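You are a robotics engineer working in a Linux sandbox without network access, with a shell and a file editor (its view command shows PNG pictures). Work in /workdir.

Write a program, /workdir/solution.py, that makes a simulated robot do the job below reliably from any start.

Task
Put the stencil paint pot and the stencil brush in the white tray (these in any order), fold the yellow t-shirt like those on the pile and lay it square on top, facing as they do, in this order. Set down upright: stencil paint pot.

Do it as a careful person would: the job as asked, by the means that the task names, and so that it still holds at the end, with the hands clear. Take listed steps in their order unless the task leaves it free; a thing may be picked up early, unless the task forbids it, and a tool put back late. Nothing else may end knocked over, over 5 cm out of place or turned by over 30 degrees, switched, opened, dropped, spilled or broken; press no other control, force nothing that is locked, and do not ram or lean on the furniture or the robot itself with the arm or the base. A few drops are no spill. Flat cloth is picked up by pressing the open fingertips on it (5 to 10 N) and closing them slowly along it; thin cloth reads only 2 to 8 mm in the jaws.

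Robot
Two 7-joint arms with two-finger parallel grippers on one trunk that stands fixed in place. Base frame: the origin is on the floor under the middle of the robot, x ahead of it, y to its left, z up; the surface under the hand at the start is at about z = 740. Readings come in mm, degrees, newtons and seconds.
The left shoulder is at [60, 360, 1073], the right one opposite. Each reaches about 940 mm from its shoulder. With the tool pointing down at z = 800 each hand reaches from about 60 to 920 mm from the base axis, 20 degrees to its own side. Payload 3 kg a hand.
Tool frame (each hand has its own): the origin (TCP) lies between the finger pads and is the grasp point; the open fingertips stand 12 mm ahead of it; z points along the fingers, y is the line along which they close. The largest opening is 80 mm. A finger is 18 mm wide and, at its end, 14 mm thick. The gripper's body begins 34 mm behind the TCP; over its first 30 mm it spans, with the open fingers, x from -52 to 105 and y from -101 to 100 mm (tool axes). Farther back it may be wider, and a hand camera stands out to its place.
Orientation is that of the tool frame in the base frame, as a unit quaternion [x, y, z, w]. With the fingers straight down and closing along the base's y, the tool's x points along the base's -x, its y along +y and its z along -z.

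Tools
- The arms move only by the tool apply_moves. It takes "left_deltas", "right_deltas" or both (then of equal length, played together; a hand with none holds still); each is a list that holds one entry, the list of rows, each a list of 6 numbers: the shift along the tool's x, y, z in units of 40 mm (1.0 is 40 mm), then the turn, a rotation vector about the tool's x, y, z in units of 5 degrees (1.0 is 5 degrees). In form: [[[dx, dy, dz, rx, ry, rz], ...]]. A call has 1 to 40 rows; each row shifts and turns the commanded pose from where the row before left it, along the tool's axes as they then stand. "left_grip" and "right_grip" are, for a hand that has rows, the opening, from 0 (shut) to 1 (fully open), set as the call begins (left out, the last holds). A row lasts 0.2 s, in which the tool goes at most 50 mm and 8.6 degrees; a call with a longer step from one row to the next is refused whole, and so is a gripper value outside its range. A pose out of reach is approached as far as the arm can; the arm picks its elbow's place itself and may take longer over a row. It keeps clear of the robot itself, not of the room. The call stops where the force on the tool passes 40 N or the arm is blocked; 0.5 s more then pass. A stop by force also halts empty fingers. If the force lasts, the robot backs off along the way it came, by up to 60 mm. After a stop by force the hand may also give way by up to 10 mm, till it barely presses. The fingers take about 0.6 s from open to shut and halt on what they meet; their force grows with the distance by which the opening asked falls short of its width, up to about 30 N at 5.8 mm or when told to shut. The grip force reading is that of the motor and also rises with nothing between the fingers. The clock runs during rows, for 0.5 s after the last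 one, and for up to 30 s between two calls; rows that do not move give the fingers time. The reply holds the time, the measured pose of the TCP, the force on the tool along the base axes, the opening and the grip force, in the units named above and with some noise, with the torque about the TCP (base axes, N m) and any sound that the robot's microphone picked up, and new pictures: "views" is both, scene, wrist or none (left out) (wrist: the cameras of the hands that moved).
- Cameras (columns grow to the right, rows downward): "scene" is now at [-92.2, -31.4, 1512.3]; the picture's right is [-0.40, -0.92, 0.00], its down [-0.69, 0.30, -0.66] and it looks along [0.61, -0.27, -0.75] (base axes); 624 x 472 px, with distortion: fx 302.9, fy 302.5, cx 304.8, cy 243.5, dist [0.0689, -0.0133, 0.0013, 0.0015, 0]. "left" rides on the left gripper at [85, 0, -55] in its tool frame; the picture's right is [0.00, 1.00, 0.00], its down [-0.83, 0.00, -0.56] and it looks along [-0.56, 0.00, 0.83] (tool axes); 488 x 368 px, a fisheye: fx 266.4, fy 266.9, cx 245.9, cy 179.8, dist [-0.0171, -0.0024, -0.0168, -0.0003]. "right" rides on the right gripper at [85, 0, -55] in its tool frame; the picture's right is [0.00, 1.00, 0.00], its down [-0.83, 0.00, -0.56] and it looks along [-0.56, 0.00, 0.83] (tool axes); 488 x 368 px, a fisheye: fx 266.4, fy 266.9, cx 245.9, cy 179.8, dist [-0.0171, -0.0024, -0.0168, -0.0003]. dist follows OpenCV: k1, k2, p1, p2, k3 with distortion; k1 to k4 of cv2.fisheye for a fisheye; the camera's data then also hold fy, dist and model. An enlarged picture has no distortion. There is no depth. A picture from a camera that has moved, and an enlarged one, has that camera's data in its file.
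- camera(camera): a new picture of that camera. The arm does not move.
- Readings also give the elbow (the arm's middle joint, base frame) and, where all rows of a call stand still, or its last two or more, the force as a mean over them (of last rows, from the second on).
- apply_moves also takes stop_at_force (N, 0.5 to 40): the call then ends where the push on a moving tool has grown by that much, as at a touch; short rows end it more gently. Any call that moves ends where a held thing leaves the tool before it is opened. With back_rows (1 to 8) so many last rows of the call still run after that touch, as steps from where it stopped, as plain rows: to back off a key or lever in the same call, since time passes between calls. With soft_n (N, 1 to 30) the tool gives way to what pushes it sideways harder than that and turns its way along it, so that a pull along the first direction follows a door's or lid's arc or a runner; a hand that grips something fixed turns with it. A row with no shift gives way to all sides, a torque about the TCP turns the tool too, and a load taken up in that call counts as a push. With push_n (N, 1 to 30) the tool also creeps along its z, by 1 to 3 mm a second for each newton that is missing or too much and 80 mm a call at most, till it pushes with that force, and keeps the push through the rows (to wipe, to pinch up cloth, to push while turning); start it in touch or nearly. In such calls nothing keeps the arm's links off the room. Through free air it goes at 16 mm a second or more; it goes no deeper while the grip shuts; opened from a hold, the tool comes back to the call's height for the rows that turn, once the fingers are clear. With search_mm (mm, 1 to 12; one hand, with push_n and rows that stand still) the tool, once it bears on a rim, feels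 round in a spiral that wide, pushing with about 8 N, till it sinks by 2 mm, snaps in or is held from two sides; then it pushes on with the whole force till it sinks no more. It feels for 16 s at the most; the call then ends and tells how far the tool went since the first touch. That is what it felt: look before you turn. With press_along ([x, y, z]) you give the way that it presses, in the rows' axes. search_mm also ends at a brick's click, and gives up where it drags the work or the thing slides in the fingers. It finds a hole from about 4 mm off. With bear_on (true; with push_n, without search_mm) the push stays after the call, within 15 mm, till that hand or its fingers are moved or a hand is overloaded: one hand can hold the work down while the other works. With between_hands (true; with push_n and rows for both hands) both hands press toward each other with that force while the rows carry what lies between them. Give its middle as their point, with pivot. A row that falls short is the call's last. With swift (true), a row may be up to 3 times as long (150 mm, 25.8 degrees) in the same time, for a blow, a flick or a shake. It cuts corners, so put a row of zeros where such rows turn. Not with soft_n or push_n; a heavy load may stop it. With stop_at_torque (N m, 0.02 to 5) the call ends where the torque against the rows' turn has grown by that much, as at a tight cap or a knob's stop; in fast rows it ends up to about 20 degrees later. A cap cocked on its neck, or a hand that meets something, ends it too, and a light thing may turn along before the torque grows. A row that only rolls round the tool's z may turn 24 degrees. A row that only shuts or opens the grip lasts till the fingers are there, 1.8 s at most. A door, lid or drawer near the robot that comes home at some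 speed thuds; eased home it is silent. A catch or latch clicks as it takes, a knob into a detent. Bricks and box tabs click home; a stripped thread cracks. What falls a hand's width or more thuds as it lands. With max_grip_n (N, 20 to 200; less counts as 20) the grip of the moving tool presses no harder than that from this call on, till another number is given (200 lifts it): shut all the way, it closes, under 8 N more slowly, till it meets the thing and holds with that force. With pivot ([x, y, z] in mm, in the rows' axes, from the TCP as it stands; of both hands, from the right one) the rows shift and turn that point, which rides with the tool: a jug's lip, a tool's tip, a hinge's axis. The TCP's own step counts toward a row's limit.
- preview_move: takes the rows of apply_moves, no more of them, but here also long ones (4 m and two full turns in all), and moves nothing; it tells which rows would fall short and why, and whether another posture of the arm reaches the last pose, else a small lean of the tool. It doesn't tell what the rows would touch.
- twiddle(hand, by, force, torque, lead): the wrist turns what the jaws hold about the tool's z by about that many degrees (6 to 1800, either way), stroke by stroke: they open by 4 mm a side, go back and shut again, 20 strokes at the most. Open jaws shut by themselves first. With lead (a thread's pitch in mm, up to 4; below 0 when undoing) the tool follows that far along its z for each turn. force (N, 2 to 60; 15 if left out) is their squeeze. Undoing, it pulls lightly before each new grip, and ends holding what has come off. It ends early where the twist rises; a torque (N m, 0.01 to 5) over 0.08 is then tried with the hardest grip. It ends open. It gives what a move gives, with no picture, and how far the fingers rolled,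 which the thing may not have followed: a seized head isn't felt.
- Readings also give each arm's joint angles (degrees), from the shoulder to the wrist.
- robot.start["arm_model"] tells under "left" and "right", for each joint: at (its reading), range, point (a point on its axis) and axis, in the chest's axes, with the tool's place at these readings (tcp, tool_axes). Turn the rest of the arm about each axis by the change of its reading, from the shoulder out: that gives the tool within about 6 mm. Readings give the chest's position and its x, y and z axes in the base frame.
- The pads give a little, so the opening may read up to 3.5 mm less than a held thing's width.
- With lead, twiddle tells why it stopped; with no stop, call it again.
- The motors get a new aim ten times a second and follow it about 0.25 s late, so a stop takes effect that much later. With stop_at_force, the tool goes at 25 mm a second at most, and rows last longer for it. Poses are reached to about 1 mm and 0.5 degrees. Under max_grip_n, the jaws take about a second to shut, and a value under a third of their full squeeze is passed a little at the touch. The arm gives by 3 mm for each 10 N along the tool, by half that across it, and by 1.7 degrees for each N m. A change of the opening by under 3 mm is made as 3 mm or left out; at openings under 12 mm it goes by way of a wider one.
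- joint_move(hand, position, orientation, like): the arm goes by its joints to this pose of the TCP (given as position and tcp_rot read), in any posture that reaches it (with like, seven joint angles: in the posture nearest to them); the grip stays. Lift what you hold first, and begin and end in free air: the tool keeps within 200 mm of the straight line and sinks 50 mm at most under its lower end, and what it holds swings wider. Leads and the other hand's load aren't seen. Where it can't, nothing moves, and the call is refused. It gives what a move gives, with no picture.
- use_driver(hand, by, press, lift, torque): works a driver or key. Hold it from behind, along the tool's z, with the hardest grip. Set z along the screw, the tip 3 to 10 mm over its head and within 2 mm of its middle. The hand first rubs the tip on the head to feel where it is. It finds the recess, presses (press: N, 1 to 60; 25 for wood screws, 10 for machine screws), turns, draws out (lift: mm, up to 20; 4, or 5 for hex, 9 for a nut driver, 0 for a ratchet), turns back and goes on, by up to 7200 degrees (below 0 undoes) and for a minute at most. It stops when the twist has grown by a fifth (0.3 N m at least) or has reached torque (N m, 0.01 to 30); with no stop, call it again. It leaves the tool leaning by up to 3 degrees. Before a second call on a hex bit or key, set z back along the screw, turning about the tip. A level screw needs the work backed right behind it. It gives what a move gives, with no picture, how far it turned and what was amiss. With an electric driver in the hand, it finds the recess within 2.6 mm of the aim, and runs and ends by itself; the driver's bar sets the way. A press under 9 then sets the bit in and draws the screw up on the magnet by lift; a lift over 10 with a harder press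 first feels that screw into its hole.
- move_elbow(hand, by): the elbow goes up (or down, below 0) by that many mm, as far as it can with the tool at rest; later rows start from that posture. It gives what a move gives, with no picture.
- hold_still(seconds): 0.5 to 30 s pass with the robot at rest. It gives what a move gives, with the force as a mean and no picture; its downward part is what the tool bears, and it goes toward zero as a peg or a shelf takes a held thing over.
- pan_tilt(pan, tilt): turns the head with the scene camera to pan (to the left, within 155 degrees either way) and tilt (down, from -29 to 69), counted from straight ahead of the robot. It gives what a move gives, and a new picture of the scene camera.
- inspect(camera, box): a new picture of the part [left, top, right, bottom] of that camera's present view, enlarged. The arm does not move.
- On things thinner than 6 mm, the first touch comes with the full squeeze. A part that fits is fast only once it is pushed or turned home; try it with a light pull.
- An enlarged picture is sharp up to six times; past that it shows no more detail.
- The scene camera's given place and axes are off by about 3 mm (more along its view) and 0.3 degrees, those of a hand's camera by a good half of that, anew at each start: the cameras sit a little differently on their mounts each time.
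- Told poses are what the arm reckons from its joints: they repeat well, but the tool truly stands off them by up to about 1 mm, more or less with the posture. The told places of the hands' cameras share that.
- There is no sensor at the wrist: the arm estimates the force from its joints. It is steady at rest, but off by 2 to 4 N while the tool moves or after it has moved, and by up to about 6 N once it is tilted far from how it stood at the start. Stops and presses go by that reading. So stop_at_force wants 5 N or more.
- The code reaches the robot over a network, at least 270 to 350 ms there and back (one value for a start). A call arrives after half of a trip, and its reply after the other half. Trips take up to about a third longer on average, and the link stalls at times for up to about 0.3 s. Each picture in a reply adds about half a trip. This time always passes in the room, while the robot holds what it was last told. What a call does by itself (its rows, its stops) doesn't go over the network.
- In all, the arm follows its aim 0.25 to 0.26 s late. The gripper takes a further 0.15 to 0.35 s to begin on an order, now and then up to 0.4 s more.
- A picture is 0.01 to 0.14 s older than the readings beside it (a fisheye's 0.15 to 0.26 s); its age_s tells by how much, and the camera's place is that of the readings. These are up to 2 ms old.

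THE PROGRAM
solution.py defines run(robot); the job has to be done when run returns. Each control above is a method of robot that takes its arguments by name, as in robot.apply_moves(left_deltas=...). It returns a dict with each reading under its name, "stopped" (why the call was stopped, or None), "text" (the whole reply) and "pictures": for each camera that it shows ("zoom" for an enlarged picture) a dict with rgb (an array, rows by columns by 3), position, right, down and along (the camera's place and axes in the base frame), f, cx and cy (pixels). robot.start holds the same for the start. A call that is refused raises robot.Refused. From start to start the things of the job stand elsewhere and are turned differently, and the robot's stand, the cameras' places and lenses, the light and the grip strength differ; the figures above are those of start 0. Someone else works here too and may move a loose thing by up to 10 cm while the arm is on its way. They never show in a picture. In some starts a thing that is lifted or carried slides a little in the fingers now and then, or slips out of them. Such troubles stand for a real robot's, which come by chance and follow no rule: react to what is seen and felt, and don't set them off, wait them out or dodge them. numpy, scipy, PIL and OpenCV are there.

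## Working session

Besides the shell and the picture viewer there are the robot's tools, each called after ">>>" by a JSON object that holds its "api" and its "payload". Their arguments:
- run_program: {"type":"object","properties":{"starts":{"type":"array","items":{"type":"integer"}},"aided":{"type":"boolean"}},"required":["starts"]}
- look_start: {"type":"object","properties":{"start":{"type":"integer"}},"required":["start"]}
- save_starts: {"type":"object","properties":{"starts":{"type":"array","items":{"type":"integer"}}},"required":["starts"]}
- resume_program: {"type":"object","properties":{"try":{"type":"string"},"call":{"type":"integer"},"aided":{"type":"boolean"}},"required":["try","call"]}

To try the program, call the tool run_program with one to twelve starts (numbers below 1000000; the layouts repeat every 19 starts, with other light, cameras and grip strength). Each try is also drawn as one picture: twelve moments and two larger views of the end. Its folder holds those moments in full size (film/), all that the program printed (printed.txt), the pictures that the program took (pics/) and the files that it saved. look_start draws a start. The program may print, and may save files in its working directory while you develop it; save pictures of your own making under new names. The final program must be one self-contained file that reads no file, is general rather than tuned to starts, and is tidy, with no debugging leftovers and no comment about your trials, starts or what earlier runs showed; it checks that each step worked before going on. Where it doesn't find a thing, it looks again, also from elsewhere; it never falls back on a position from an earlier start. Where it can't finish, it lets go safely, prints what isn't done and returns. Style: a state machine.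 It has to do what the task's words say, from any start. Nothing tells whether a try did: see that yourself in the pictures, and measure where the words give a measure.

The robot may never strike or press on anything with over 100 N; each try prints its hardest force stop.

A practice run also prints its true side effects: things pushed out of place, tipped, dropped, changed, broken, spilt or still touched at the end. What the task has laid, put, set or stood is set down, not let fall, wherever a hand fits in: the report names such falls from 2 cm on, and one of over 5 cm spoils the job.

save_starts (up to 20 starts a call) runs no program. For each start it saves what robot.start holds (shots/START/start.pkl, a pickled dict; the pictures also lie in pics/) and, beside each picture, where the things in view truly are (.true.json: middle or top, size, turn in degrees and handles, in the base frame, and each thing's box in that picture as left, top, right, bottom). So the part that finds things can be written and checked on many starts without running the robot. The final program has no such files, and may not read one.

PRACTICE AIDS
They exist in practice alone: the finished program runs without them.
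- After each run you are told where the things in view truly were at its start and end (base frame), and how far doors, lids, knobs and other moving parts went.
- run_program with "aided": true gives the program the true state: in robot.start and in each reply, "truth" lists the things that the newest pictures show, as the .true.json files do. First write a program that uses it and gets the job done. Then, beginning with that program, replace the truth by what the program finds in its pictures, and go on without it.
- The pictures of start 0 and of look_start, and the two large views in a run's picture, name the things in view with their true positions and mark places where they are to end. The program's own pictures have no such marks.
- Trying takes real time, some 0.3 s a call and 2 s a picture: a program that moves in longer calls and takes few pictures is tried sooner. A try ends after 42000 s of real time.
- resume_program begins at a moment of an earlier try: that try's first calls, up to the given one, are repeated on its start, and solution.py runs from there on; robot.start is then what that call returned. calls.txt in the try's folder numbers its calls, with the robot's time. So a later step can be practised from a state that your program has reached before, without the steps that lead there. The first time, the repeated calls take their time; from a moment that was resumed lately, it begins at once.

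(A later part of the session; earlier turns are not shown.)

```bash
cd /workdir; sed -n 278,348p dev/p5_job.py; cat dev/p3_find.py
```

```text
    # -------- handling cloth

    def pinch(self, poses, opening):
        """Press the open fingertips on the cloth and close them along it, again where they come up empty."""
        arms, hands = self.arms, list(poses)
        arms.move({h: raised(poses[h], 40) for h in hands}, grip=opening)
        arms.move(poses, stop_at_force=12)
        if max(arms.pose(h)[2] - poses[h][2] for h in hands) > 12:
            raise Setback('a hand met something on its way down to the cloth')
        self.holding = set(hands)
        for attempt in range(3):
            if attempt:
                arms.move({h: raised(arms.pose(h), 6) for h in hands}, grip=opening + 8 * attempt)
            arms.stay(hands, 4 if attempt else 3, push_n=PINCH_PUSH)
            arms.stay(hands, 4, grip=0, push_n=PINCH_PUSH)
            hands = [h for h in hands if arms.gap(h) < 1]
            if not hands:
                return
        raise Setback('the fingers caught no cloth')

    def draw(self, *waypoints, **options):
        """Move the hands with the cloth, which has to stay in the fingers."""
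        for _ in range(MOST_VISITS):
            reply = self.arms.move(*waypoints, **options)
            if min(self.arms.gap(h) for h in self.holding) < 1:
                raise Setback('the cloth slipped from the fingers')
            if not reply['stopped']:
                return reply
            waypoints = self.arms.ahead(waypoints)
        raise Setback('the hands keep stopping with the cloth')

    def release(self, opening):
        self.arms.stay(sorted(self.holding), grip=opening)
        self.holding = set()

    def slide(self, poses, opening):
        """Press the open right hand on the cloth and slide it through poses."""
        arms = self.arms
        arms.move(dict(right=raised(poses[0], 100)), dict(right=poses[0]), grip=opening)
        arms.stay(['right'], 4, push_n=SLIDE_PUSH)
        sink = arms.pose('right')[2] - 0.3 * SLIDE_PUSH - poses[0][2]
        arms.move(*[dict(right=raised(p, sink)) for p in poses[1:]], step=18, push_n=SLIDE_PUSH)
        arms.move(dict(right=raised(arms.pose('right'), 80)))

    def look_along(self, frame, *way_there):
        """The views of both hands from the two ends of the shirt."""
        over = dict(left=pose(frame(50, 0), 1020, frame.angle), right=pose(frame(390, 0), 1020, frame.angle + 180))
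        views = self.views(self.arms.move(*way_there, over, views='wrist'), *HANDS)
        return [view.without(self.pile.place(rectangle(FOLDED)), PILE_TOP) for view in views]

    # -------- folding

    def prepare_fold(self):
        """Find the flat shirt and the pile afresh."""
        self.begin_again = self.prepare_fold
        self.shirt = self.search('the t-shirt, lying flat,', find_shirt)
        self.pile = self.search_pile(self.shirt.place(SHIRT))
        self.arms.move(dict(right=pose(self.shirt(200, 0), 1000)))
        return self.draw_nearer

    def draw_nearer(self):
        """Slide the flat shirt toward the robot where a hand would not reach its hold."""
        plan = plan_slide(self.arms, self.shirt, self.pile, self.tray, self.table_edge)
        if plan:
            press, way = plan
            self.slide([pose(xy, CLOTH_Z, self.shirt.angle) for xy in (press, press + way)], opening=60)
            self.shirt = self.search('the t-shirt, lying flat,', find_shirt)
        return self.fold_first_side

    def fold_first_side(self):
        """Lift the shirt by its left fold line and lay it down on its face, with that side under the hands."""

# ---------------------------------------------------------------- finding the rigid things

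LEFT_HALF = (Frame((0, 0), 0), (260, 980), (-320, 560))


def around(xy, reach):
    return Frame(xy, 0), (-reach, reach), (-reach, reach)


def first_found(results):
    return next((result for result in results if result is not None), None)


class Shape:
    """A rigid thing in one attitude: convex parts in its own frame, each in its colour or not."""

    def __init__(self, colour, parts, upright=True):
        self.colour, self.parts, self.upright = colour, parts, upright
        self.middle = np.concatenate([points for points, _ in parts[2:] or parts]).mean(0)

    def mask(self, view, frame, floor):
        """Where its colour would show in a picture."""
        parts = [(np.c_[frame.place(p[:, :2]), p[:, 2] + floor], coloured) for p, coloured in self.parts]
        mask = np.zeros(view.clear.shape, 'u1')
        for points, coloured in sorted(parts, key=lambda part: -length(part[0].mean(0) - view.position)):
            pixels = np.stack(view.project(points), -1)
            if pixels.min() > -999:
                cv2.fillConvexPoly(mask, cv2.convexHull((16 * pixels).astype('i4')), int(coloured), shift=4)
        return mask

    def fit(self, view, starts, floor):
        """The frame in which it matches best, the match in pixels, and the match per pixel."""
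        gain = 1.3 * view.masks[self.colour] - 0.3 * view.masks['seen'] - 0.7 * view.masks['table']

        def mismatch(x):
            mask = self.mask(view, Frame(x[:2], x[2]), floor)
            return -cv2.mean(gain, mask)[0] * cv2.countNonZero(mask)

        x = min((np.r_[frame.origin, frame.angle] for frame in starts), key=mismatch)
        for stride in (8, 3):
            options = dict(initial_simplex=np.r_[[x], x + stride * np.eye(3)], xatol=0.3, fatol=99)
            x = optimize.minimize(mismatch, x, method='Nelder-Mead', options=options).x
        frame = Frame(x[:2], x[2])
        return frame, -mismatch(x), cv2.mean(gain, self.mask(view, frame, floor))[0]


class Item:
    """A round thing to put in the tray, given by its radius at some heights and where it has its colour."""

    def __init__(self, name, colour, profile, plain_part, hold, must_stand):
        self.name, self.hold, self.must_stand = name, hold, must_stand
        self.length, self.radius = profile[-1][0], max(r for _, r in profile)
        circle = heading(np.arange(0, 360, 20)).T
        rings = [at_height(r * circle, h) for h, r in profile]
        parts = [(np.r_[a, b], i != plain_part) for i, (a, b) in enumerate(zip(rings, rings[1:]))]
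        self.standing = Shape(colour, parts)
        self.lying = Shape(colour, [(p[:, ::-1] + (-self.length / 2, 0, self.radius), c) for p, c in parts], False)


BRUSH = Item('stencil brush', 'wood', [(0, 13.5), (22, 12.5), (38, 11), (54, 9.5), (72, 12.5), (84, 6)],
             plain_part=1, hold=68, must_stand=False)
POT = Item('stencil paint pot', 'red', [(0, 20), (11.5, 20.5), (30.5, 20.5), (52, 21)],
           plain_part=1, hold=42, must_stand=True)
TRAY_SHAPE = Shape('white', [(np.concatenate([at_height(along_outline(rounded(TRAY))[0], z) for z in (0, 40)]), True)])


class Found:
    """Where an item stands or lies; lying, the frame's u runs from its foot to its top."""

    def __init__(self, item, upright, frame, floor):
        self.item, self.upright, self.frame, self.floor = item, upright, frame, floor
        self.top = floor + (item.length if upright else 2 * item.radius)
        self.hold = floor + (item.hold if upright else max(item.radius + 2, 19))
        self.extent = [0.0] if upright else np.linspace(-1, 1, 5) * (item.length / 2 - 0.7 * item.radius)

    def obstacles(self):
        """Rows of x, y, radius and top that cover it."""
        return np.array([[*self.frame(u, 0), self.item.radius, self.top] for u in self.extent])

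    def as_wanted(self, tray):
        return box_distance(tray, TRAY, self.frame.origin) < -12 and (self.upright or not self.item.must_stand)


def without_near_walls(view, tray):
    """The view less the walls that hide what is in the tray."""
    for side, (along, across) in enumerate((TRAY, TRAY[::-1]) * 2):
        wall = tray.moved(0, 0, 90 * side).moved(along / 2 - 2, 0)
        if wall.local(view.position[:2])[0] > 0:
            view = view.without(wall.place(rectangle((5, across))), TRAY_RIM)
    return view


def find_item(view, item, tray, region):
    """The item at whichever patch of its colour it matches best, standing or lying; or None."""
    level = TABLE + item.length / 2
    plane = Map([view], *region, level, cell=3.0)
    patches, _ = ndimage.label(plane[item.standing.colour] > 0.5)
    sizes = np.bincount(patches.ravel())[1:] * plane.cell ** 2
    fits = []
    for patch in [i + 1 for i in np.argsort(-sizes) if 150 < sizes[i] < 9000][:4]:
        ray = np.r_[plane.xy[patches == patch].mean(0), level] - view.position
        for shape, angles in ((item.standing, [0]), (item.lying, range(0, 360, 20))):
            xy = (view.position + ray * (TABLE + shape.middle[2] - view.position[2]) / ray[2])[:2]
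            floor = TRAY_FLOOR if box_distance(tray, TRAY, xy) < 0 else TABLE
            starts = [Frame(xy + (dx, dy), angle).moved(-shape.middle[0], 0) for angle in angles
                      for dx, dy in ((0, 0), (7, 0), (-7, 0), (0, 7), (0, -7))]
            frame, match, quality = shape.fit(view if floor == TABLE else without_near_walls(view, tray), starts, floor)
            if quality > 0.3:
                fits.append((match * (1.1 if shape.upright else 1), Found(item, shape.upright, frame, floor)))
    return max(fits, key=lambda fit: fit[0])[1] if fits else None


def find_tray(view, region):
    plane = Map([view], *region, TRAY_RIM - 10, cell=5.0)
    rough, _ = plane.best_place(plane['white'] - plane['table'], rectangle(TRAY), range(-90, 90, 10), margin=4)
    fits = [TRAY_SHAPE.fit(view, [rough.moved(0, 0, turn)], TABLE) for turn in (0, 90)]
    frame, _, quality = max(fits, key=lambda fit: fit[1])
    return frame if quality > 0.3 else None


def find_table_edge(view):
    """How far ahead the table begins."""
    plane = Map([view], Frame((0, 0), 0), (100, 450), (-200, 330), TABLE, cell=5.0)
    table = plane['table'] > 0.5
    return np.median(plane.u[table.argmax(0), 0][table.any(0)]) if table.any() else None


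# ---------------------------------------------------------------- finding the shirts

ROOM = (Frame((0, 0), 0), (200, 1150), (-1100, 500))
PILE_EDGE_Z = PILE_TOP - 20
PRINT_ON_PILE = (-66.0, -3.0)    # the flower, from the middle of a folded shirt
PRINT_ON_SHIRT = (264.0, 0.0)    # the flower, from the hem of the flat shirt


def folded(along, across):
    """Outline of a folded shirt about its middle, with the collar at +u."""
    a, b = along / 2, across / 2
    half = [(-a, b - 14), (14 - a, b), (a - 24, b), (a, 54), (a - 12, 0)]
    return half + mirrored(half[:-1])


def one_side_folded(at_hem, at_shoulder):
    """Outline of the shirt on its face, with the side at -v folded in."""
    return SHIRT_HALF + [(448, -54), (435, -72), (428, -at_shoulder), (0, -at_hem)]


def both_sides_folded(at_hem, at_shoulder, along):
    top = [(u + along - SHIRT_LENGTH, v) for u, v in [(428, at_shoulder / 2)] + SHIRT_HALF[-3:]]
    return [(0, at_hem / 2)] + top + mirrored(top[:-1]) + [(0, -at_hem / 2)]


def middle_of(views, colour, frame, half_size, z):
    """The middle and the area of a colour within a square."""
    plane = Map(views, frame, (-half_size, half_size), (-half_size, half_size), z, cell=2.0)
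    share = plane[colour]
    return (share[..., None] * plane.xy).sum((0, 1)) / (share.sum() + 1e-9), share.sum() * plane.cell ** 2


def find_shirt(views):
    """The frame of the shirt, if it lies flat."""
    plane = Map(views, *ROOM, TABLE + 2, cell=6.0)
    rough, _ = plane.best_place(plane['cloth'] - plane['table'], SHIRT, range(-180, 180, 6))
    fit = Fit(views, 'cloth', TABLE + 2, rough, lambda: SHIRT)
    return fit.frame if fit.agreement > 0.6 else None


def lies_as(plane, outline):
    """Whether cloth and table show on the right sides of an outline in the plane's frame."""
    contour = np.array(outline, 'f4')
    depth = np.vectorize(lambda u, v: cv2.pointPolygonTest(contour, (u, v), True))(plane.u, plane.v)
    wrong = plane['table'][depth > 8].sum() + plane['yellow'][depth < -8].sum()
    return wrong * plane.cell ** 2 < 700


def find_folded(views, expected):
    """The fit of the folded shirt on the table, near where it is expected; or None."""
    plane = Map(views, *around(expected.origin, 260), TABLE + 14)
    angles = expected.angle + np.arange(-60, 61, 4)
    rough, _ = plane.best_place(plane['cloth'] - plane['table'], folded(*FOLDED), angles, margin=2)
    fit = Fit(views, 'cloth', TABLE + 14, rough, folded, FOLDED, reaches=(25, 12, 12))
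    return fit if fit.agreement > 0.55 else None


def spot_pile(views):
    """The rough place of the pile, in views from which the loose shirt is left out."""
    plane = Map(views, *ROOM, PILE_EDGE_Z, cell=8.0)
    frame, score = plane.best_place(plane['cloth'] - plane['table'], rectangle(FOLDED), range(-90, 90, 10), margin=2)
    return frame if score > 0.3 else None


def measure_pile(views, rough):
    """The frame of the pile's top shirt, with u toward its collar; the print lies at the other end."""
    flower, area = middle_of(views, 'red', rough, 170, PILE_TOP)
    if area < 2000:
        return None
    plane = Map(views, Frame(flower, 0), (-260, 260), (-260, 260), PILE_EDGE_Z)
    gain = plane['cloth'] - plane['table']
    frames = [Frame(flower, angle).moved(*np.negative(PRINT_ON_PILE)) for angle in range(-180, 180, 6)]
    frame = max(frames, key=lambda f: gain[box_distance(f, FOLDED, plane.xy) < 0].sum())
    fit = Fit(views, 'cloth', PILE_EDGE_Z, frame, lambda: folded(*FOLDED), reaches=(25, 12, 12))
    return fit.frame if fit.agreement > 0.55 else None


def find_trailing(view, hand):
    """How far a shirt that is drawn along the hand's u is turned from it, by its collar's end; or None."""
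    half = [(-60, 98), (-12, 94), (-2, 66), (10, 52), (-4, 22)]
    points, normals, counts = along_outline(half + mirrored(half), spacing=6)
    points, normals = points[:-counts[-1]], normals[:-counts[-1]]
    guesses = list(itertools.product(np.arange(-45, 21, 1.5), np.arange(130, 215, 3), (-10, -4, 2)))
    ends = [hand.moved(0, 0, 180 + turn).moved(distance, 0, skew) for turn, distance, skew in guesses]
    inner, outer = (at_height([end.place(points + d * normals) for end in ends], TABLE + 4) for d in (-5, 5))
    score = (view.sample('cloth', inner) * view.sample('table', outer)).mean(1)
    return guesses[score.argmax()][0] if score.max() > 0.42 else None


def pile_slide(view, pile):
    """How far the pile's lower edge has come out of its frame."""
    points = pile(-FOLDED[0] / 2, np.linspace(0, 60, 13))
    offsets, seen = edge_offsets(view, 'cloth', points, np.tile(-pile.u, (len(points), 1)), PILE_TOP - 8, 60)
    return np.median(offsets[seen]) if seen.sum() > 3 else 0.0


def find_collar(view, frame, z):
    """Where the collar's seam shows on a folded shirt, as the place of the neck in its frame; and how clearly."""
    plane = Map([view], frame, (-10, 170), (-130, 130), z, cell=1.5)
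    light, yellow = plane['light'], ndimage.minimum_filter(plane['yellow'], 3)
    darker = np.clip(cv2.medianBlur(light.astype('f4'), 5) - light, -0.03, 0.03) * yellow / 0.03
    darker = ndimage.maximum_filter(ndimage.gaussian_filter(darker, 0.7), 2)
    v = np.linspace(-46, 46, 40)
    necks = np.stack(np.meshgrid(np.arange(60, 140, 1.5), np.arange(-70, 70, 1.5)), -1).reshape(-1, 1, 2)
    best = (-1, None)
    for turn in range(-20, 21, 5):
        for depth in (32, 38, 44):
            seam = necks + Frame((0, 0), turn)(depth * (v / 46) ** 2 - 48, v)
            cells = (seam - (plane.u[0, 0], plane.v[0, 0])) / plane.cell
            score = ndimage.map_coordinates(darker, np.moveaxis(cells, -1, 0), order=1).mean(1)
            best = max(best, (score.max(), tuple(necks[score.argmax(), 0])))
    return vec(*best[1]), best[0]


def lies_square(view, pile):
    """Whether the top shirt has its collar and its print where the pile's are, and hangs over nowhere."""
    neck, clearness = find_collar(view, pile, PILE_TOP + 10)
    flower, area = middle_of([view], 'red', pile, 170, PILE_TOP + 18)
    plane = Map([view], pile, (-220, 220), (-200, 200), PILE_TOP + 5)
    overhang = plane['cloth'][box_distance(pile, FOLDED, plane.xy) > 25].sum() * plane.cell ** 2
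    return (clearness > 0.35 and np.abs(neck - (105, 4)).max() < 26 and overhang < 100
            and area > 3500 and np.abs(pile.local(flower) - (-53, 6)).max() < 25)
```

```bash
cd /workdir; cat dev/p0_head.py dev/p2_see.py
```

```text
"""Put the paint pot and the brush in the tray, fold the t-shirt and lay it on the pile.

The shirt is lifted along one fold line and laid down on its face, which folds that side in.
The other side and then the hem are folded over it. The right hand takes the folded shirt by its
lower edge, turns it over and draws it onto the pile from the far side, so that the collar ends there.
Lengths are in mm, angles in degrees, forces in N; places are in the base frame.
"""
import copy
import itertools

import cv2
import numpy as np
from scipy import ndimage, optimize
from scipy.spatial.transform import Rotation

TABLE = 740.0
OPEN = 80.0
FINGER_WIDTH = 18.0
HANDS = ('left', 'right')

# The flat shirt: u runs from the hem to the collar, v to the left. One half, from the hem round.
SHIRT_HALF = [(0, 166), (260, 167), (250, 205), (340, 259), (400, 160), (435, 72), (448, 54), (433, 0)]
SHIRT_LENGTH = 448.0
FOLDED = (229.0, 189.0)          # length and width of the shirts on the pile
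PILE_TOP = TABLE + 42
TRAY = (150.0, 130.0)
TRAY_RIM = TABLE + 40
TRAY_FLOOR = TABLE + 4


class Trouble(Exception):
    """The job cannot go on."""


class Setback(Exception):
    """A step went wrong; the hands let go, and it is begun again with a fresh look."""


# ---------------------------------------------------------------- geometry

def vec(*values):
    return np.array(values, float)


def heading(angle):
    return vec(np.cos(np.radians(angle)), np.sin(np.radians(angle)))


def bearing(v):
    return float(np.degrees(np.arctan2(v[1], v[0])))


def unit(v):
    return v / max(length(v), 1e-9)


def wrap(angle, period=360):
    return (angle + period / 2) % period - period / 2


def length(v):
    return np.linalg.norm(v, axis=-1)


def at_height(xy, z):
    xy = np.asarray(xy, float)
    return np.concatenate([xy, np.full(xy.shape[:-1] + (1,), z)], -1)


class Frame:
    """Axes on the table: u along the angle, v to the left of it."""

    def __init__(self, origin, angle):
        self.origin, self.angle = np.array(origin, float), float(angle)
        self.u, self.v = heading(angle), heading(angle + 90)

    def __call__(self, u, v):
        return self.origin + np.multiply.outer(u, self.u) + np.multiply.outer(v, self.v)

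    def place(self, uv):
        return self(*np.moveaxis(np.asarray(uv, float), -1, 0))

    def local(self, xy):
        return (np.asarray(xy, float) - self.origin) @ np.array([self.u, self.v]).T

    def moved(self, u, v, turn=0.0):
        return Frame(self(u, v), self.angle + turn)

    def toward(self, other, share):
        return Frame(self.origin + share * (other.origin - self.origin),
                     self.angle + share * wrap(other.angle - self.angle))

    def near(self, other, distance, turn, period=360):
        return length(other.origin - self.origin) < distance and abs(wrap(other.angle - self.angle, period)) < turn


def mirrored(half):
    return [(u, -v) for u, v in reversed(half)]


def rectangle(size):
    a, b = size[0] / 2, size[1] / 2
    return [(-a, b), (a, b), (a, -b), (-a, -b)]


def rounded(size, cut=7):
    a, b = size[0] / 2, size[1] / 2
    half = [(-a, b - cut), (cut - a, b), (a - cut, b), (a, b - cut)]
    return half + mirrored(half)


def along_outline(corners, counts=None, spacing=10.0):
    """Points on a clockwise outline, their outward normals, and how many lie on each side."""
    starts = np.asarray(corners, float)
    sides = np.roll(starts, -1, 0) - starts
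    if counts is None:
        counts = np.maximum(1, length(sides) // spacing).astype(int)
    side = np.repeat(np.arange(len(starts)), counts)
    share = np.concatenate([(np.arange(n) + 0.5) / n for n in counts])
    normals = sides[:, ::-1] * (-1, 1) / np.maximum(length(sides), 1e-6)[:, None]
    return starts[side] + share[:, None] * sides[side], normals[side], counts


def box_distance(frame, size, xy):
    """How far points lie outside a rectangle (below 0: inside it)."""
    beyond = np.abs(frame.local(xy)) - np.asarray(size) / 2
    return length(np.maximum(beyond, 0)) + np.minimum(beyond.max(-1), 0)


SHIRT = SHIRT_HALF + mirrored(SHIRT_HALF[:-1])


# ---------------------------------------------------------------- pictures

def convex_cover(mask):
    points = cv2.findNonZero(cv2.erode(mask.astype('u1'), np.ones((5, 5))))
    cover = np.zeros(mask.shape, 'u1')
    return (cover if points is None else cv2.fillConvexPoly(cover, cv2.convexHull(points), 1)) > 0


class View:
    """A picture sorted by colour. Colours count relative to the table's, which takes out the light."""

    def __init__(self, picture, on_hand=False):
        self.picture = picture
        self.position = np.array(picture['position'], float)
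        rgb = np.log(cv2.GaussianBlur(picture['rgb'].astype('f4'), (0, 0), 0.7) + 4)
        tone = np.dstack([rgb[..., 0] - rgb[..., 1], rgb[..., 2] - rgb[..., 1], rgb[..., 1]])
        rows, columns = np.indices(tone.shape[:2])
        self.clear = np.ones(tone.shape[:2], bool)
        if on_hand:         # leave out the dark corners and the fingers
            self.clear = (np.hypot(columns - picture['cx'], rows - picture['cy']) < 0.97 * picture['f']) \
                & (rows < picture['cy'] + 0.22 * picture['f'])
        teal = self.clear & (tone[..., 0] < -0.17) & (tone[..., 1] > -0.3)
        reference = np.median(tone[teal], 0) if teal.sum() > 300 else vec(-0.3, -0.1, np.median(rgb[..., 1]))
        red, blue, light = np.moveaxis(tone - reference, -1, 0)
        masks = dict(
            table=(red < 0.24) & (blue > -0.3) & (red - blue < 0.5) & (red < 0.14 - blue),
            yellow=(blue < -0.27) & (red > 0.2) & (red < 0.85),
            red=(red >= 0.85) | (red + 2 * np.minimum(blue, 0) > 0.58),
            wood=(red > 0.36) & (red < 0.85) & (blue < -0.12) & (red > -1.1 * blue),
            white=(red > 0.2) & (red < 0.55) & (np.abs(blue) < 0.12) & (light > -0.5))
        masks['wood'] &= convex_cover(masks['table'] & self.clear)     # the room has wood in it too
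        masks['cloth'] = masks['yellow'] | masks['red']
        masks['seen'] = self.clear
        masks['light'] = light
        self.masks = {name: (mask * self.clear).astype('f4') for name, mask in masks.items()}

    def project(self, points):
        """The column and row at which points show; far outside the picture where they don't."""
        p = self.picture
        x, y, z = ((points - self.position) @ np.asarray(p[axis]) for axis in ('right', 'down', 'along'))
        k = p.get('dist', np.zeros(5))
        if p.get('model') == 'fisheye':
            r = np.hypot(x, y) + 1e-9
            t = np.arctan2(r, z)
            scale = t * np.polyval([k[3], k[2], k[1], k[0], 1], t * t) / r
            a, b, ahead = x * scale, y * scale, t < 1.2
        else:
            x, y = x / np.maximum(z, 1), y / np.maximum(z, 1)
            r2 = x * x + y * y
            scale = np.polyval([k[4], k[1], k[0], 1], r2)
            a = x * scale + 2 * k[2] * x * y + k[3] * (r2 + 2 * x * x)
            b = y * scale + 2 * k[3] * x * y + k[2] * (r2 + 2 * y * y)
            ahead = (z > 1) & (r2 < 2.5)
        return (np.where(ahead, p['cx'] + p['f'] * a, -999), np.where(ahead, p['cy'] + p.get('fy', p['f']) * b, -999))

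    def sample(self, name, points):
        """How much of a colour shows at each point, from 0 to 1."""
        column, row = self.project(points)
        return ndimage.map_coordinates(self.masks[name], [row, column], order=1)

    def without(self, outline, top):
        """This view less what shows of a thing with that outline, from the table up to its top."""
        hidden = np.zeros(self.clear.shape, 'f4')
        for z in np.linspace(TABLE, top, 12):
            pixels = np.stack(self.project(at_height(along_outline(outline)[0], z)), -1)
            pixels = pixels[pixels[:, 0] > -999].round().astype('i4')
            if len(pixels) > 2:
                cv2.fillPoly(hidden, [pixels], 1)
        view = copy.copy(self)
        view.masks = {name: mask * (1 - cv2.dilate(hidden, np.ones((5, 5)))) for name, mask in self.masks.items()}
        return view

    def weight(self, points):
        """Near and steep views measure best."""
        d = self.position - points
        return d[..., 2] / length(d) * 400 / np.maximum(length(d), 300)


class Map:
    """What some views show of a level plane, as a grid over a frame's axes."""

    def __init__(self, views, frame, u_range, v_range, z, cell=4.0):
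        self.frame, self.cell = frame, cell
        self.u, self.v = np.meshgrid(np.arange(*u_range, cell), np.arange(*v_range, cell), indexing='ij')
        self.xy = frame(self.u, self.v)
        self.views, self.points = views, at_height(self.xy, z)

    def __getitem__(self, name):
        """How much of a colour shows in each cell; the better views count more."""
        weights = [view.weight(self.points) ** 3 for view in self.views]
        total = sum(w * view.sample('seen', self.points) for w, view in zip(weights, self.views))
        return sum(w * view.sample(name, self.points) for w, view in zip(weights, self.views)) / (total + 1e-9)

    def best_place(self, gain, outline, angles, margin=0):
        """The frame in which an outline covers the most gain, and its mean gain there.

        With a margin, gain in a band that wide round the outline counts against it.
        """
        half = int(length(np.asarray(outline, float)).max() / self.cell) + margin + 2
        padded = cv2.copyMakeBorder(gain.astype('f4'), *[half] * 4, cv2.BORDER_CONSTANT, value=0)
        best = (-np.inf, None)
        for angle in angles:
            corners = Frame((0, 0), angle - self.frame.angle).place(outline)[:, ::-1] / self.cell + half
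            inside = cv2.fillPoly(np.zeros((2 * half + 1,) * 2, 'f4'), [corners.round().astype('i4')], 1)
            band = cv2.dilate(inside, np.ones((2 * margin + 1,) * 2)) - inside
            score = cv2.matchTemplate(padded, inside - band, cv2.TM_CCORR) / inside.sum()
            where = np.unravel_index(score.argmax(), score.shape)
            if score[where] > best[0]:
                best = (score[where], Frame(self.xy[where], angle))
        return best[1], best[0]


def edge_offsets(view, colour, points, normals, z, reach):
    """How far along each normal a colour gives way to the table, and where that was seen."""
    steps = np.arange(-reach - 8, reach + 8.5)
    line = at_height(points[:, None] + steps[:, None] * normals[:, None], z)
    inner = ndimage.uniform_filter1d(view.sample(colour, line), 7, axis=1)[:, 4:-12]
    outer = ndimage.uniform_filter1d(view.sample('table', line), 7, axis=1)[:, 12:-4]
    score = inner + outer - 0.1 * np.abs(steps[8:-8]) / reach
    best = score.argmax(1)
    return steps[8:-8][best], (np.minimum(inner, outer)[np.arange(len(best)), best] > 0.55)


class Fit:
    """An outline laid onto the edges that the views show.

    shape(*sizes) gives its corners; the frame and the sizes are adjusted. `agreement` is the share
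    of the outline that has an edge within 8 mm.
    """

    def __init__(self, views, colour, z, frame, shape, sizes=(), reaches=(45, 25, 12, 12)):
        x = guess = np.r_[frame.origin, frame.angle, sizes]
        counts = along_outline(shape(*sizes))[2]

        def outline(x):
            return along_outline(Frame(x[:2], x[2]).place(shape(*x[3:])), counts)[:2]

        for reach in reaches:
            points, normals = outline(x)
            found = [edge_offsets(view, colour, points, normals, z, reach) for view in views]
            offsets = np.array([offset for offset, _ in found])
            weights = np.array([seen * view.weight(at_height(points, z)) for view, (_, seen) in zip(views, found)])

            def misfit(y):
                shift = ((outline(y)[0] - points) * normals).sum(1)
                return np.r_[((shift - offsets) * weights).ravel(), 0.05 * (y - guess)]

            x = optimize.least_squares(misfit, x, loss='cauchy', f_scale=reach / 4, max_nfev=20).x
        self.frame, self.sizes = Frame(x[:2], x[2]), x[3:]
        self.corners = shape(*self.sizes)
        self.agreement = ((weights > 0) & (np.abs(offsets) < 8)).any(0).mean()
```

```bash
cd /workdir; cat dev/p1_arms.py; cat dev/t61.py; cat dev/t55.py; cat dev/t59.py; cat dev/x8.py; cat dev/x6.py; ls runs
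```

```text
# ---------------------------------------------------------------- arms

FINGERS_DOWN = np.diag([-1.0, 1.0, -1.0])
UPPER_ARM, FOREARM, HAND_LENGTH, WRIST_OFFSET = 326.6, 392.7, 207.0, 88.0
LONGEST_STRETCH, LEAST_WRIST_BEND = 704.0, 5.0


def pose(xy, z, yaw=0.0, lean=(0.0, 0.0)):
    """A hand's pose: the TCP, the yaw, and how far the fingers point away from straight down.

    The fingers close across the yaw's direction, and the hand's camera looks along it.
    """
    return vec(xy[0], xy[1], z, yaw, lean[0], lean[1])


def raised(p, dz):
    return p + vec(0, 0, dz, 0, 0, 0)


def lean_matrix(lean):
    return Rotation.from_rotvec(np.radians([lean[1], -lean[0], 0])).as_matrix()


def tool_axes(p):
    return lean_matrix(p[4:]) @ Rotation.from_euler('z', p[3], degrees=True).as_matrix() @ FINGERS_DOWN


def row_between(a, b):
    axes = tool_axes(a)
    turn = Rotation.from_matrix(axes.T @ tool_axes(b)).as_rotvec()
    return np.r_[axes.T @ (b[:3] - a[:3]) / 40, np.degrees(turn) / 5]


class Arms:
    """Moves the hands through poses and keeps the newest readings."""

    def __init__(self, robot):
        self.robot = robot
        self.state = dict(robot.start)
        chest = np.array(self.state['chest position'])
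        self.shoulder = {h: chest + self.state['arm_model'][h]['point'][0] for h in HANDS}
        self.pressed_in = {h: np.zeros(3) for h in HANDS}

    def call(self, name, **arguments):
        reply = getattr(self.robot, name)(**arguments)
        self.state.update(reply)
        return reply

    def gap(self, hand):
        return self.state[hand + '_finger_gap']

    def radius(self, hand, xy):
        return length(np.asarray(xy) - self.shoulder[hand][:2])

    def outward(self, hand, xy):
        return unit(xy - self.shoulder[hand][:2])

    def pose(self, hand):
        position = np.array(self.state[hand + '_position'], float)
        axes = Rotation.from_quat(self.state[hand + '_tcp_rot']).as_matrix()
        fingers = axes[:, 2]
        sideways = max(length(fingers[:2]), 1e-9)
        lean = fingers[:2] / sideways * np.degrees(np.arctan2(sideways, -fingers[2]))
        yaw = bearing((lean_matrix(lean).T @ axes @ FINGERS_DOWN)[:, 0])
        middle = self.easiest_yaw(hand, position[:2])
        return np.r_[position, middle + wrap(yaw - middle), lean]

    def easiest_yaw(self, hand, xy):
        """The yaw in the middle of the last joint's range."""
        return bearing(self.outward(hand, xy)) + (45 if hand == 'right' else -45)

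    def within_reach(self, hand, p):
        """The pose, leant just enough that the arm is not stretched nor its wrist straight."""
        outward = self.outward(hand, p[:2])
        extra = np.arange(-40, 60, 0.25)
        lean = np.radians(p[4:] @ outward + extra)
        r = self.radius(hand, p[:2]) - HAND_LENGTH * np.sin(lean) - WRIST_OFFSET * np.cos(lean)
        z = p[2] - self.shoulder[hand][2] + HAND_LENGTH * np.cos(lean) - WRIST_OFFSET * np.sin(lean)
        stretch = np.hypot(r, z)
        cosine = (FOREARM ** 2 + stretch ** 2 - UPPER_ARM ** 2) / (2 * FOREARM * stretch)
        bend = np.degrees(np.arctan2(z, r) - np.arccos(np.clip(cosine, -1, 1)) - lean) + 78
        fault = np.maximum(stretch - LONGEST_STRETCH, 0) + np.maximum(LEAST_WRIST_BEND - bend, 0)
        return p + np.r_[0, 0, 0, 0, outward * extra[np.argmin(10 * fault + np.abs(extra))]]

    def steps(self, start, end, step):
        """Poses, one for each row, that take the hands straight from one waypoint to the next."""
        count = max(1, *(int(np.ceil(length(end[h][:3] - start[h][:3]) / step)) for h in end))
        while True:
            steps = [{h: self.within_reach(h, start[h] + share * (end[h] - start[h])) for h in end}
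                     for share in np.arange(1, count + 1) / count]
            turn = max(5 * length(row_between(a[h], b[h])[3:]) for a, b in zip([start] + steps, steps) for h in end)
            if turn <= 8.0 or count > 200:
                return steps
            count = max(count + 1, int(count * min(turn / 8.0, 1.5)))

    def ahead(self, waypoints):
        """The waypoints that remain after the one nearest to the hands, at least the last."""
        nearest = np.argmin([sum(length(self.pose(h)[:3] - p[:3]) for h, p in w.items()) for w in waypoints])
        return waypoints[nearest + 1:] or waypoints[-1:]

    def move(self, *waypoints, step=45.0, grip=None, views='none', tries=3, **options):
        """Go through waypoints, each a dict of poses by hand. The grip is the opening in mm."""
        hands = list(waypoints[0])
        path = [{h: self.pose(h) + np.r_[self.pressed_in[h], 0, 0, 0] for h in hands}]
        for waypoint in waypoints:
            path += self.steps(path[-1], {h: self.within_reach(h, waypoint[h]) for h in hands}, step)
        if views != 'none':     # pictures are older than the readings, so the hands come to rest first
            path += path[-1:] * 2
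        goal = path[-1]
        while True:
            rows = {h: [row_between(a[h], b[h]).tolist() for a, b in zip(path, path[1:41])] for h in hands}
            path = path[40:]
            reply = self.play(rows, grip, views='none' if len(path) > 1 else views, **options)
            if reply['stopped'] or len(path) <= 1:
                break
        if reply['stopped'] or max(length(self.pose(h)[:3] - goal[h][:3]) for h in hands) < 25:
            return reply
        if tries == 1:
            raise Setback('a hand fell short of its pose')
        return self.move(*self.ahead(waypoints), step=step, grip=grip, views=views, tries=tries - 1, **options)

    def stay(self, hands, rows=1, grip=None, **options):
        return self.play({h: [[0.0] * 6] * rows for h in hands}, grip, **options)

    def play(self, rows, grip, **options):
        for h in rows:
            options[h + '_deltas'] = [rows[h]]
            if grip is not None:
                options[h + '_grip'] = grip / OPEN
        reply = self.call('apply_moves', **options)
        for h in rows:      # the arm gives 0.3 mm for each newton that it pushes with
            self.pressed_in[h] = tool_axes(self.pose(h))[:, 2] * 0.3 * options.get('push_n', 0)
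        if reply['stopped'] and 'left the tool' not in reply['stopped'] and 'stop_at_force' not in options:
            raise Setback('the arm was ' + reply['stopped'])
        return reply

    def untwist(self, hand):
        """In free air, bring an elbow that has wandered to the side back over the hand's way out."""
        joints = self.state[hand + '_joint angles']
        if abs(joints[2]) < 25:
            return
        p = self.pose(hand)
        side = 1 if hand == 'right' else -1
        way = bearing(self.outward(hand, p[:2]))
        like = [side * way, joints[1], 0.0, joints[3], 0.0, joints[5], side * float(way - p[3])]
        try:
            self.call('joint_move', hand=hand, position=p[:3].tolist(),
                      orientation=list(self.state[hand + '_tcp_rot']), like=like)
        except self.robot.Refused:
            pass
# the right wrist's pictures from the roll on, with the hand's place in the pile's first frame
from t55 import *
import os
ims=[]
for k in sys.argv[2:]:
    d=glob.glob(f'/workdir/runs/{sys.argv[1]}_start{k}')[0]; F=layout_pile(int(k)); P=sorted(glob.glob(d+'/pics/*_right.png'))
    S=[]
    for p in P[::-1]:
        v=view(p); R=np.array([v.picture[a] for a in ('right','down','along')]); X=-0.829*R[1]-0.559*R[2]; Z=-0.559*R[1]+0.829*R[2]; tcp=v.position-85*X+55*Z
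        if tcp[2]>1000 and any(s[2][2]<1000 for s in S): S.append((p,v,tcp,X)); break
        S.append((p,v,tcp,X))
    for p,v,tcp,X in S[::-1]:
        yaw=bearing(-X); hand=Frame(tcp[:2],yaw-90)
        t=f'{k} {F.local(tcp[:2]).round().astype(int)} z{tcp[2]:.0f} a{wrap(hand.angle-F.angle+180):.0f} sl{pile_slide(v,F):.0f}'
        print(t, 'trail', find_trailing(v,hand) if tcp[2]<1000 else '')
        ims.append(label(draw(v,along_outline(F.place(rectangle(FOLDED)))[0],782),t))
    print([os.path.basename(p) for p in sorted(glob.glob(d+'/pics/*_left.png'))[-2:]], os.path.basename(S[-2][0]))
sheet(ims[:24],4,w=366)
# final sheet for runs without a log: pile frame taken from the last picture's collar-free fit to an earlier logged run of the layout
from st import *
import re
def layout_pile(k):
    for d in sorted(glob.glob('/workdir/runs/0[23]*'),reverse=True):
        try: L=open(d+'/log.txt').read()
        except OSError: continue
        m=re.search(r'\npile \[ *(\S+) +(\S+?) *\] (\S+)',L)
        if m and int(d.split('start')[-1])%19==k%19: return Frame((float(m[1]),float(m[2])),float(m[3]))
if __name__=='__main__':
    T=eval(sys.argv[2]) if len(sys.argv)>2 else {}; ims=[]
    for d in sorted(glob.glob(f'/workdir/runs/{sys.argv[1]}_*')):
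        k=int(d.split('start')[-1]); F0=layout_pile(k); F=F0
        if k in T:
            px,py,yaw,sx,sy,nx,ny=T[k]; F=Frame((px,py),yaw+90)
            print(k,'pile moved',F0.local(F.origin).round(),'shirt middle',F.local((sx,sy)).round(),'neck',F.local((nx,ny)).round())
        P=sorted(glob.glob(d+'/pics/*_right.png'))
        ims.append(label(outline(ortho([P[-1]],F,-165,165,-150,150,800,res=1.0),rectangle(FOLDED),165,150),str(k)))
    sheet(ims,4,w=330)
# outline of the finished stack in the true frame of the pile's top shirt; each side at about the height where it lies
from t55 import *
def extents(p,F):
    v=view(p); out=[]
    for name,pts,n,z in (('near',F(-114.5,np.linspace(-80,80,17)),-F.u,792),('far',F(114.5,np.linspace(-80,80,17)),F.u,786),('left',F(np.linspace(-90,90,19),94.5),F.v,792),('right',F(np.linspace(-90,90,19),-94.5),-F.v,792)):
        o,s=edge_offsets(v,'cloth',pts,np.tile(n,(len(pts),1)),z,45); o=o[s]
        out.append(f'{name} {np.median(o):4.0f} [{o.min():3.0f},{o.max():3.0f}]' if len(o) else name+' -')
    return '  '.join(out)
if __name__=='__main__':
    T=eval(sys.argv[2])
    for k,t in T.items():
        print(k,extents(sorted(glob.glob(f'/workdir/runs/{sys.argv[1]}_start{k}/pics/*_right.png'))[-1],Frame(t[:2],t[2]+90)))
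def piles(s, tag):
    t = TRUTH['yellow t-shirt']
    log('PILES', tag, *[f"{s.home.local(x['centre'][:2]).round(1)} {wrap(x['yaw']+90-s.home.angle, 180):.0f}" for n, x in sorted(TRUTH.items()) if 'folded' in n], 'slid', s.slid, 'centre', s.home.local(t['centre'][:2]), 'neck', s.home.local(t['neck'][:2]), 'top', t['top_z'])
_slide = pile_slide
def pile_slide(v, p): x = _slide(v, p); log('SLID', x); return x
_collar = find_collar
def find_collar(*a): x = _collar(*a); log('COLLAR', *x); return x
def HOOK(s, name, nxt):
    if name == 'check_fold':
        s.home = s.pile; s.induced = 0; piles(s, 'start')
        if START % 2 == 0:
            a, p, s.induced = s.arms, s.pile, 30+START % 3*10
            at = lambda u, dz=0: dict(right=pose(p(FOLDED[0]/2+9+u, 0), PILE_TOP+dz, p.angle))
            a.move(at(25, 100), at(25), grip=OPEN); a.move(at(-s.induced), step=8); a.move(at(-s.induced+15, 5), at(-s.induced+15, 130))
            outline = s.shirt.place(rectangle(s.size))
            seen = s.look_at_pile(p.moved(-s.induced, 0), outline); piles(s, 'induced')
            s.pile = p.moved(-s.induced, 0)
            s.tow_start, s.tow_way = plan_tow(a, s.shirt, s.size[0], s.pile, s.obstacles(), s.table_edge)
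    if name == 'lay_down': s.pile = s.home; s.slid += s.induced
    if name == 'check_pile': piles(s, 'check')
    return nxt
def neck(s, tag):
    t = TRUTH['yellow t-shirt']; p = s.arms.pose('right')
    log('NECK', tag, 'hand', s.pile.local(p[:2]), p[2], wrap(p[3]-90-s.pile.angle+90)-90, 'centre', s.pile.local(t['centre'][:2]), 'neck', s.pile.local(t['neck'][:2]), t['neck'][2], 'top', t['top_z'], 'pile', *[s.pile.local(x['centre'][:2]) for n, x in TRUTH.items() if 'folded' in n])
_along = Job.tow_along
def x_along(s, frames):
    v = _along(s, frames); s.nn = getattr(s, 'nn', 0)+1; neck(s, s.nn); return v
Job.tow_along = x_along
_trailing = find_trailing
def find_trailing(view, hand):
    x = _trailing(view, hand); log('TRAIL', x, 'hand', fr(hand)); find_trailing.n += 1
    return None if find_trailing.n == 1 else x
find_trailing.n = 0
_move = Arms.move
def x_move(s, *w, **k):
    r = _move(s, *w, **k)
    if list(w[0]) == ['left'] and w[0]['left'][2] == 1200:
        v = View(r['pictures']['left'], True); c, q = v.project(np.array([TRUTH['yellow t-shirt']['neck']], float))
        c, q = int(np.clip(c[0], 70, 410)), int(np.clip(q[0], 55, 310)); s.call('inspect', camera='left', box=[c-68, q-51, c+68, q+51])
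    return r
Arms.move = x_move
_steer = steer
def steer(arms, hand, turn, way, pile):
    true = wrap(bearing(np.array(TRUTH['yellow t-shirt']['neck'][:2])-hand.origin)-hand.angle-180)
    w = _steer(arms, hand, true, way, pile); log('STEER turn', true, 'askew', wrap(way[-1].angle - pile.angle + 180), 'aside', (w[2].origin-way[2].origin) @ pile.v, 'seen', turn); return w
_slide = pile_slide
def pile_slide(v, p): x = _slide(v, p); log('SLID', x); return x
_collar = find_collar
def find_collar(*a): x = _collar(*a); log('COLLAR', *x); return x
def HOOK(s, name, nxt):
    if name == 'turn_over': neck(s, 'roll')
    if name == 'lay_down': log('pile', fr(s.pile))
    if name == 'check_pile': neck(s, 'end')
    return nxt
002_start1
003_start18
004_start18
005_start18
005_start4
005_start5
006_start18
007_start19
007_start20
007_start21
007_start22
007_start23
007_start24
007_start25
007_start26
007_start27
007_start28
007_start29
007_start30
008_start0
008_start1
008_start2
008_start3
009_start0
009_start1
009_start2
010_start19
010_start20
010_start21
010_start22
010_start24
010_start25
010_start26
010_start27
010_start29
010_start30
010_start35
010_start37
011_start19
011_start20
011_start21
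011_start22
011_start24
011_start25
011_start26
011_start27
011_start29
011_start30
011_start35
011_start37
012_start38
012_start41
012_start42
012_start43
012_start44
012_start47
012_start50
012_start51
012_start52
012_start53
012_start54
012_start55
013_start38
013_start41
013_start43
013_start44
013_start47
013_start50
013_start51
013_start52
013_start53
013_start54
013_start55
013_start56
014_start57
014_start58
014_start60
014_start61
014_start63
014_start64
014_start66
014_start67
014_start69
014_start70
014_start71
014_start75
015_start76
015_start77
015_start78
015_start79
015_start80
015_start81
015_start82
015_start84
015_start87
015_start90
015_start91
015_start94
016_start100
016_start101
016_start102
016_start103
016_start104
016_start105
016_start106
016_start95
016_start96
016_start97
016_start98
016_start99
017_start107
017_start108
017_start109
017_start110
017_start111
017_start112
017_start113
018_start114
018_start115
018_start118
018_start119
018_start120
018_start122
018_start123
018_start125
019_start123
019_start124
019_start126
019_start127
019_start128
019_start130
020_start123
020_start124
020_start126
020_start127
020_start128
020_start130
021_start133
021_start134
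021_start135
021_start136
021_start137
021_start138
021_start139
021_start140
021_start141
021_start142
021_start143
021_start144
022_start144
023_start138
024_start138
024_start139
024_start140
024_start141
024_start142
024_start143
025_start145
025_start146
025_start147
025_start148
025_start149
025_start150
025_start151
025_start152
025_start153
025_start154
025_start155
025_start156
026_start26
026_start45
026_start7
027_start157
027_start158
027_start159
027_start160
027_start161
027_start162
027_start163
027_start164
027_start165
027_start166
027_start167
027_start168
028_start159
028_start168
028_start169
028_start170
028_start171
028_start172
028_start173
028_start174
028_start175
028_start176
028_start177
028_start187
029_start188
029_start189
029_start190
029_start191
029_start192
029_start193
029_start194
029_start195
029_start196
029_start197
029_start198
029_start199
030_start200
030_start201
030_start202
030_start203
030_start204
030_start205
030_start206
030_start207
030_start208
030_start209
030_start212
030_start215
031_start221
031_start227
031_start228
031_start231
031_start234
031_start250
031_start253
031_start269
031_start272
031_start288
031_start291
031_start307
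032_start320
032_start321
032_start322
032_start323
032_start324
032_start325
032_start326
032_start327
032_start328
032_start329
032_start330
032_start331
033_start1
033_start18
033_start3
033_start4
033_start5
033_start7
034_start332
034_start333
034_start334
034_start335
034_start336
034_start337
034_start338
034_start339
034_start340
034_start341
034_start342
034_start343
035_start0
035_start14
035_start15
035_start17
035_start3
035_start6
035_start7
035_start9
036_start344
036_start345
036_start346
036_start347
036_start348
036_start349
036_start350
036_start351
036_start352
036_start353
036_start354
036_start355
037_start356
037_start357
037_start358
037_start359
037_start360
037_start361
037_start362
037_start363
037_start364
037_start365
037_start366
037_start367
```

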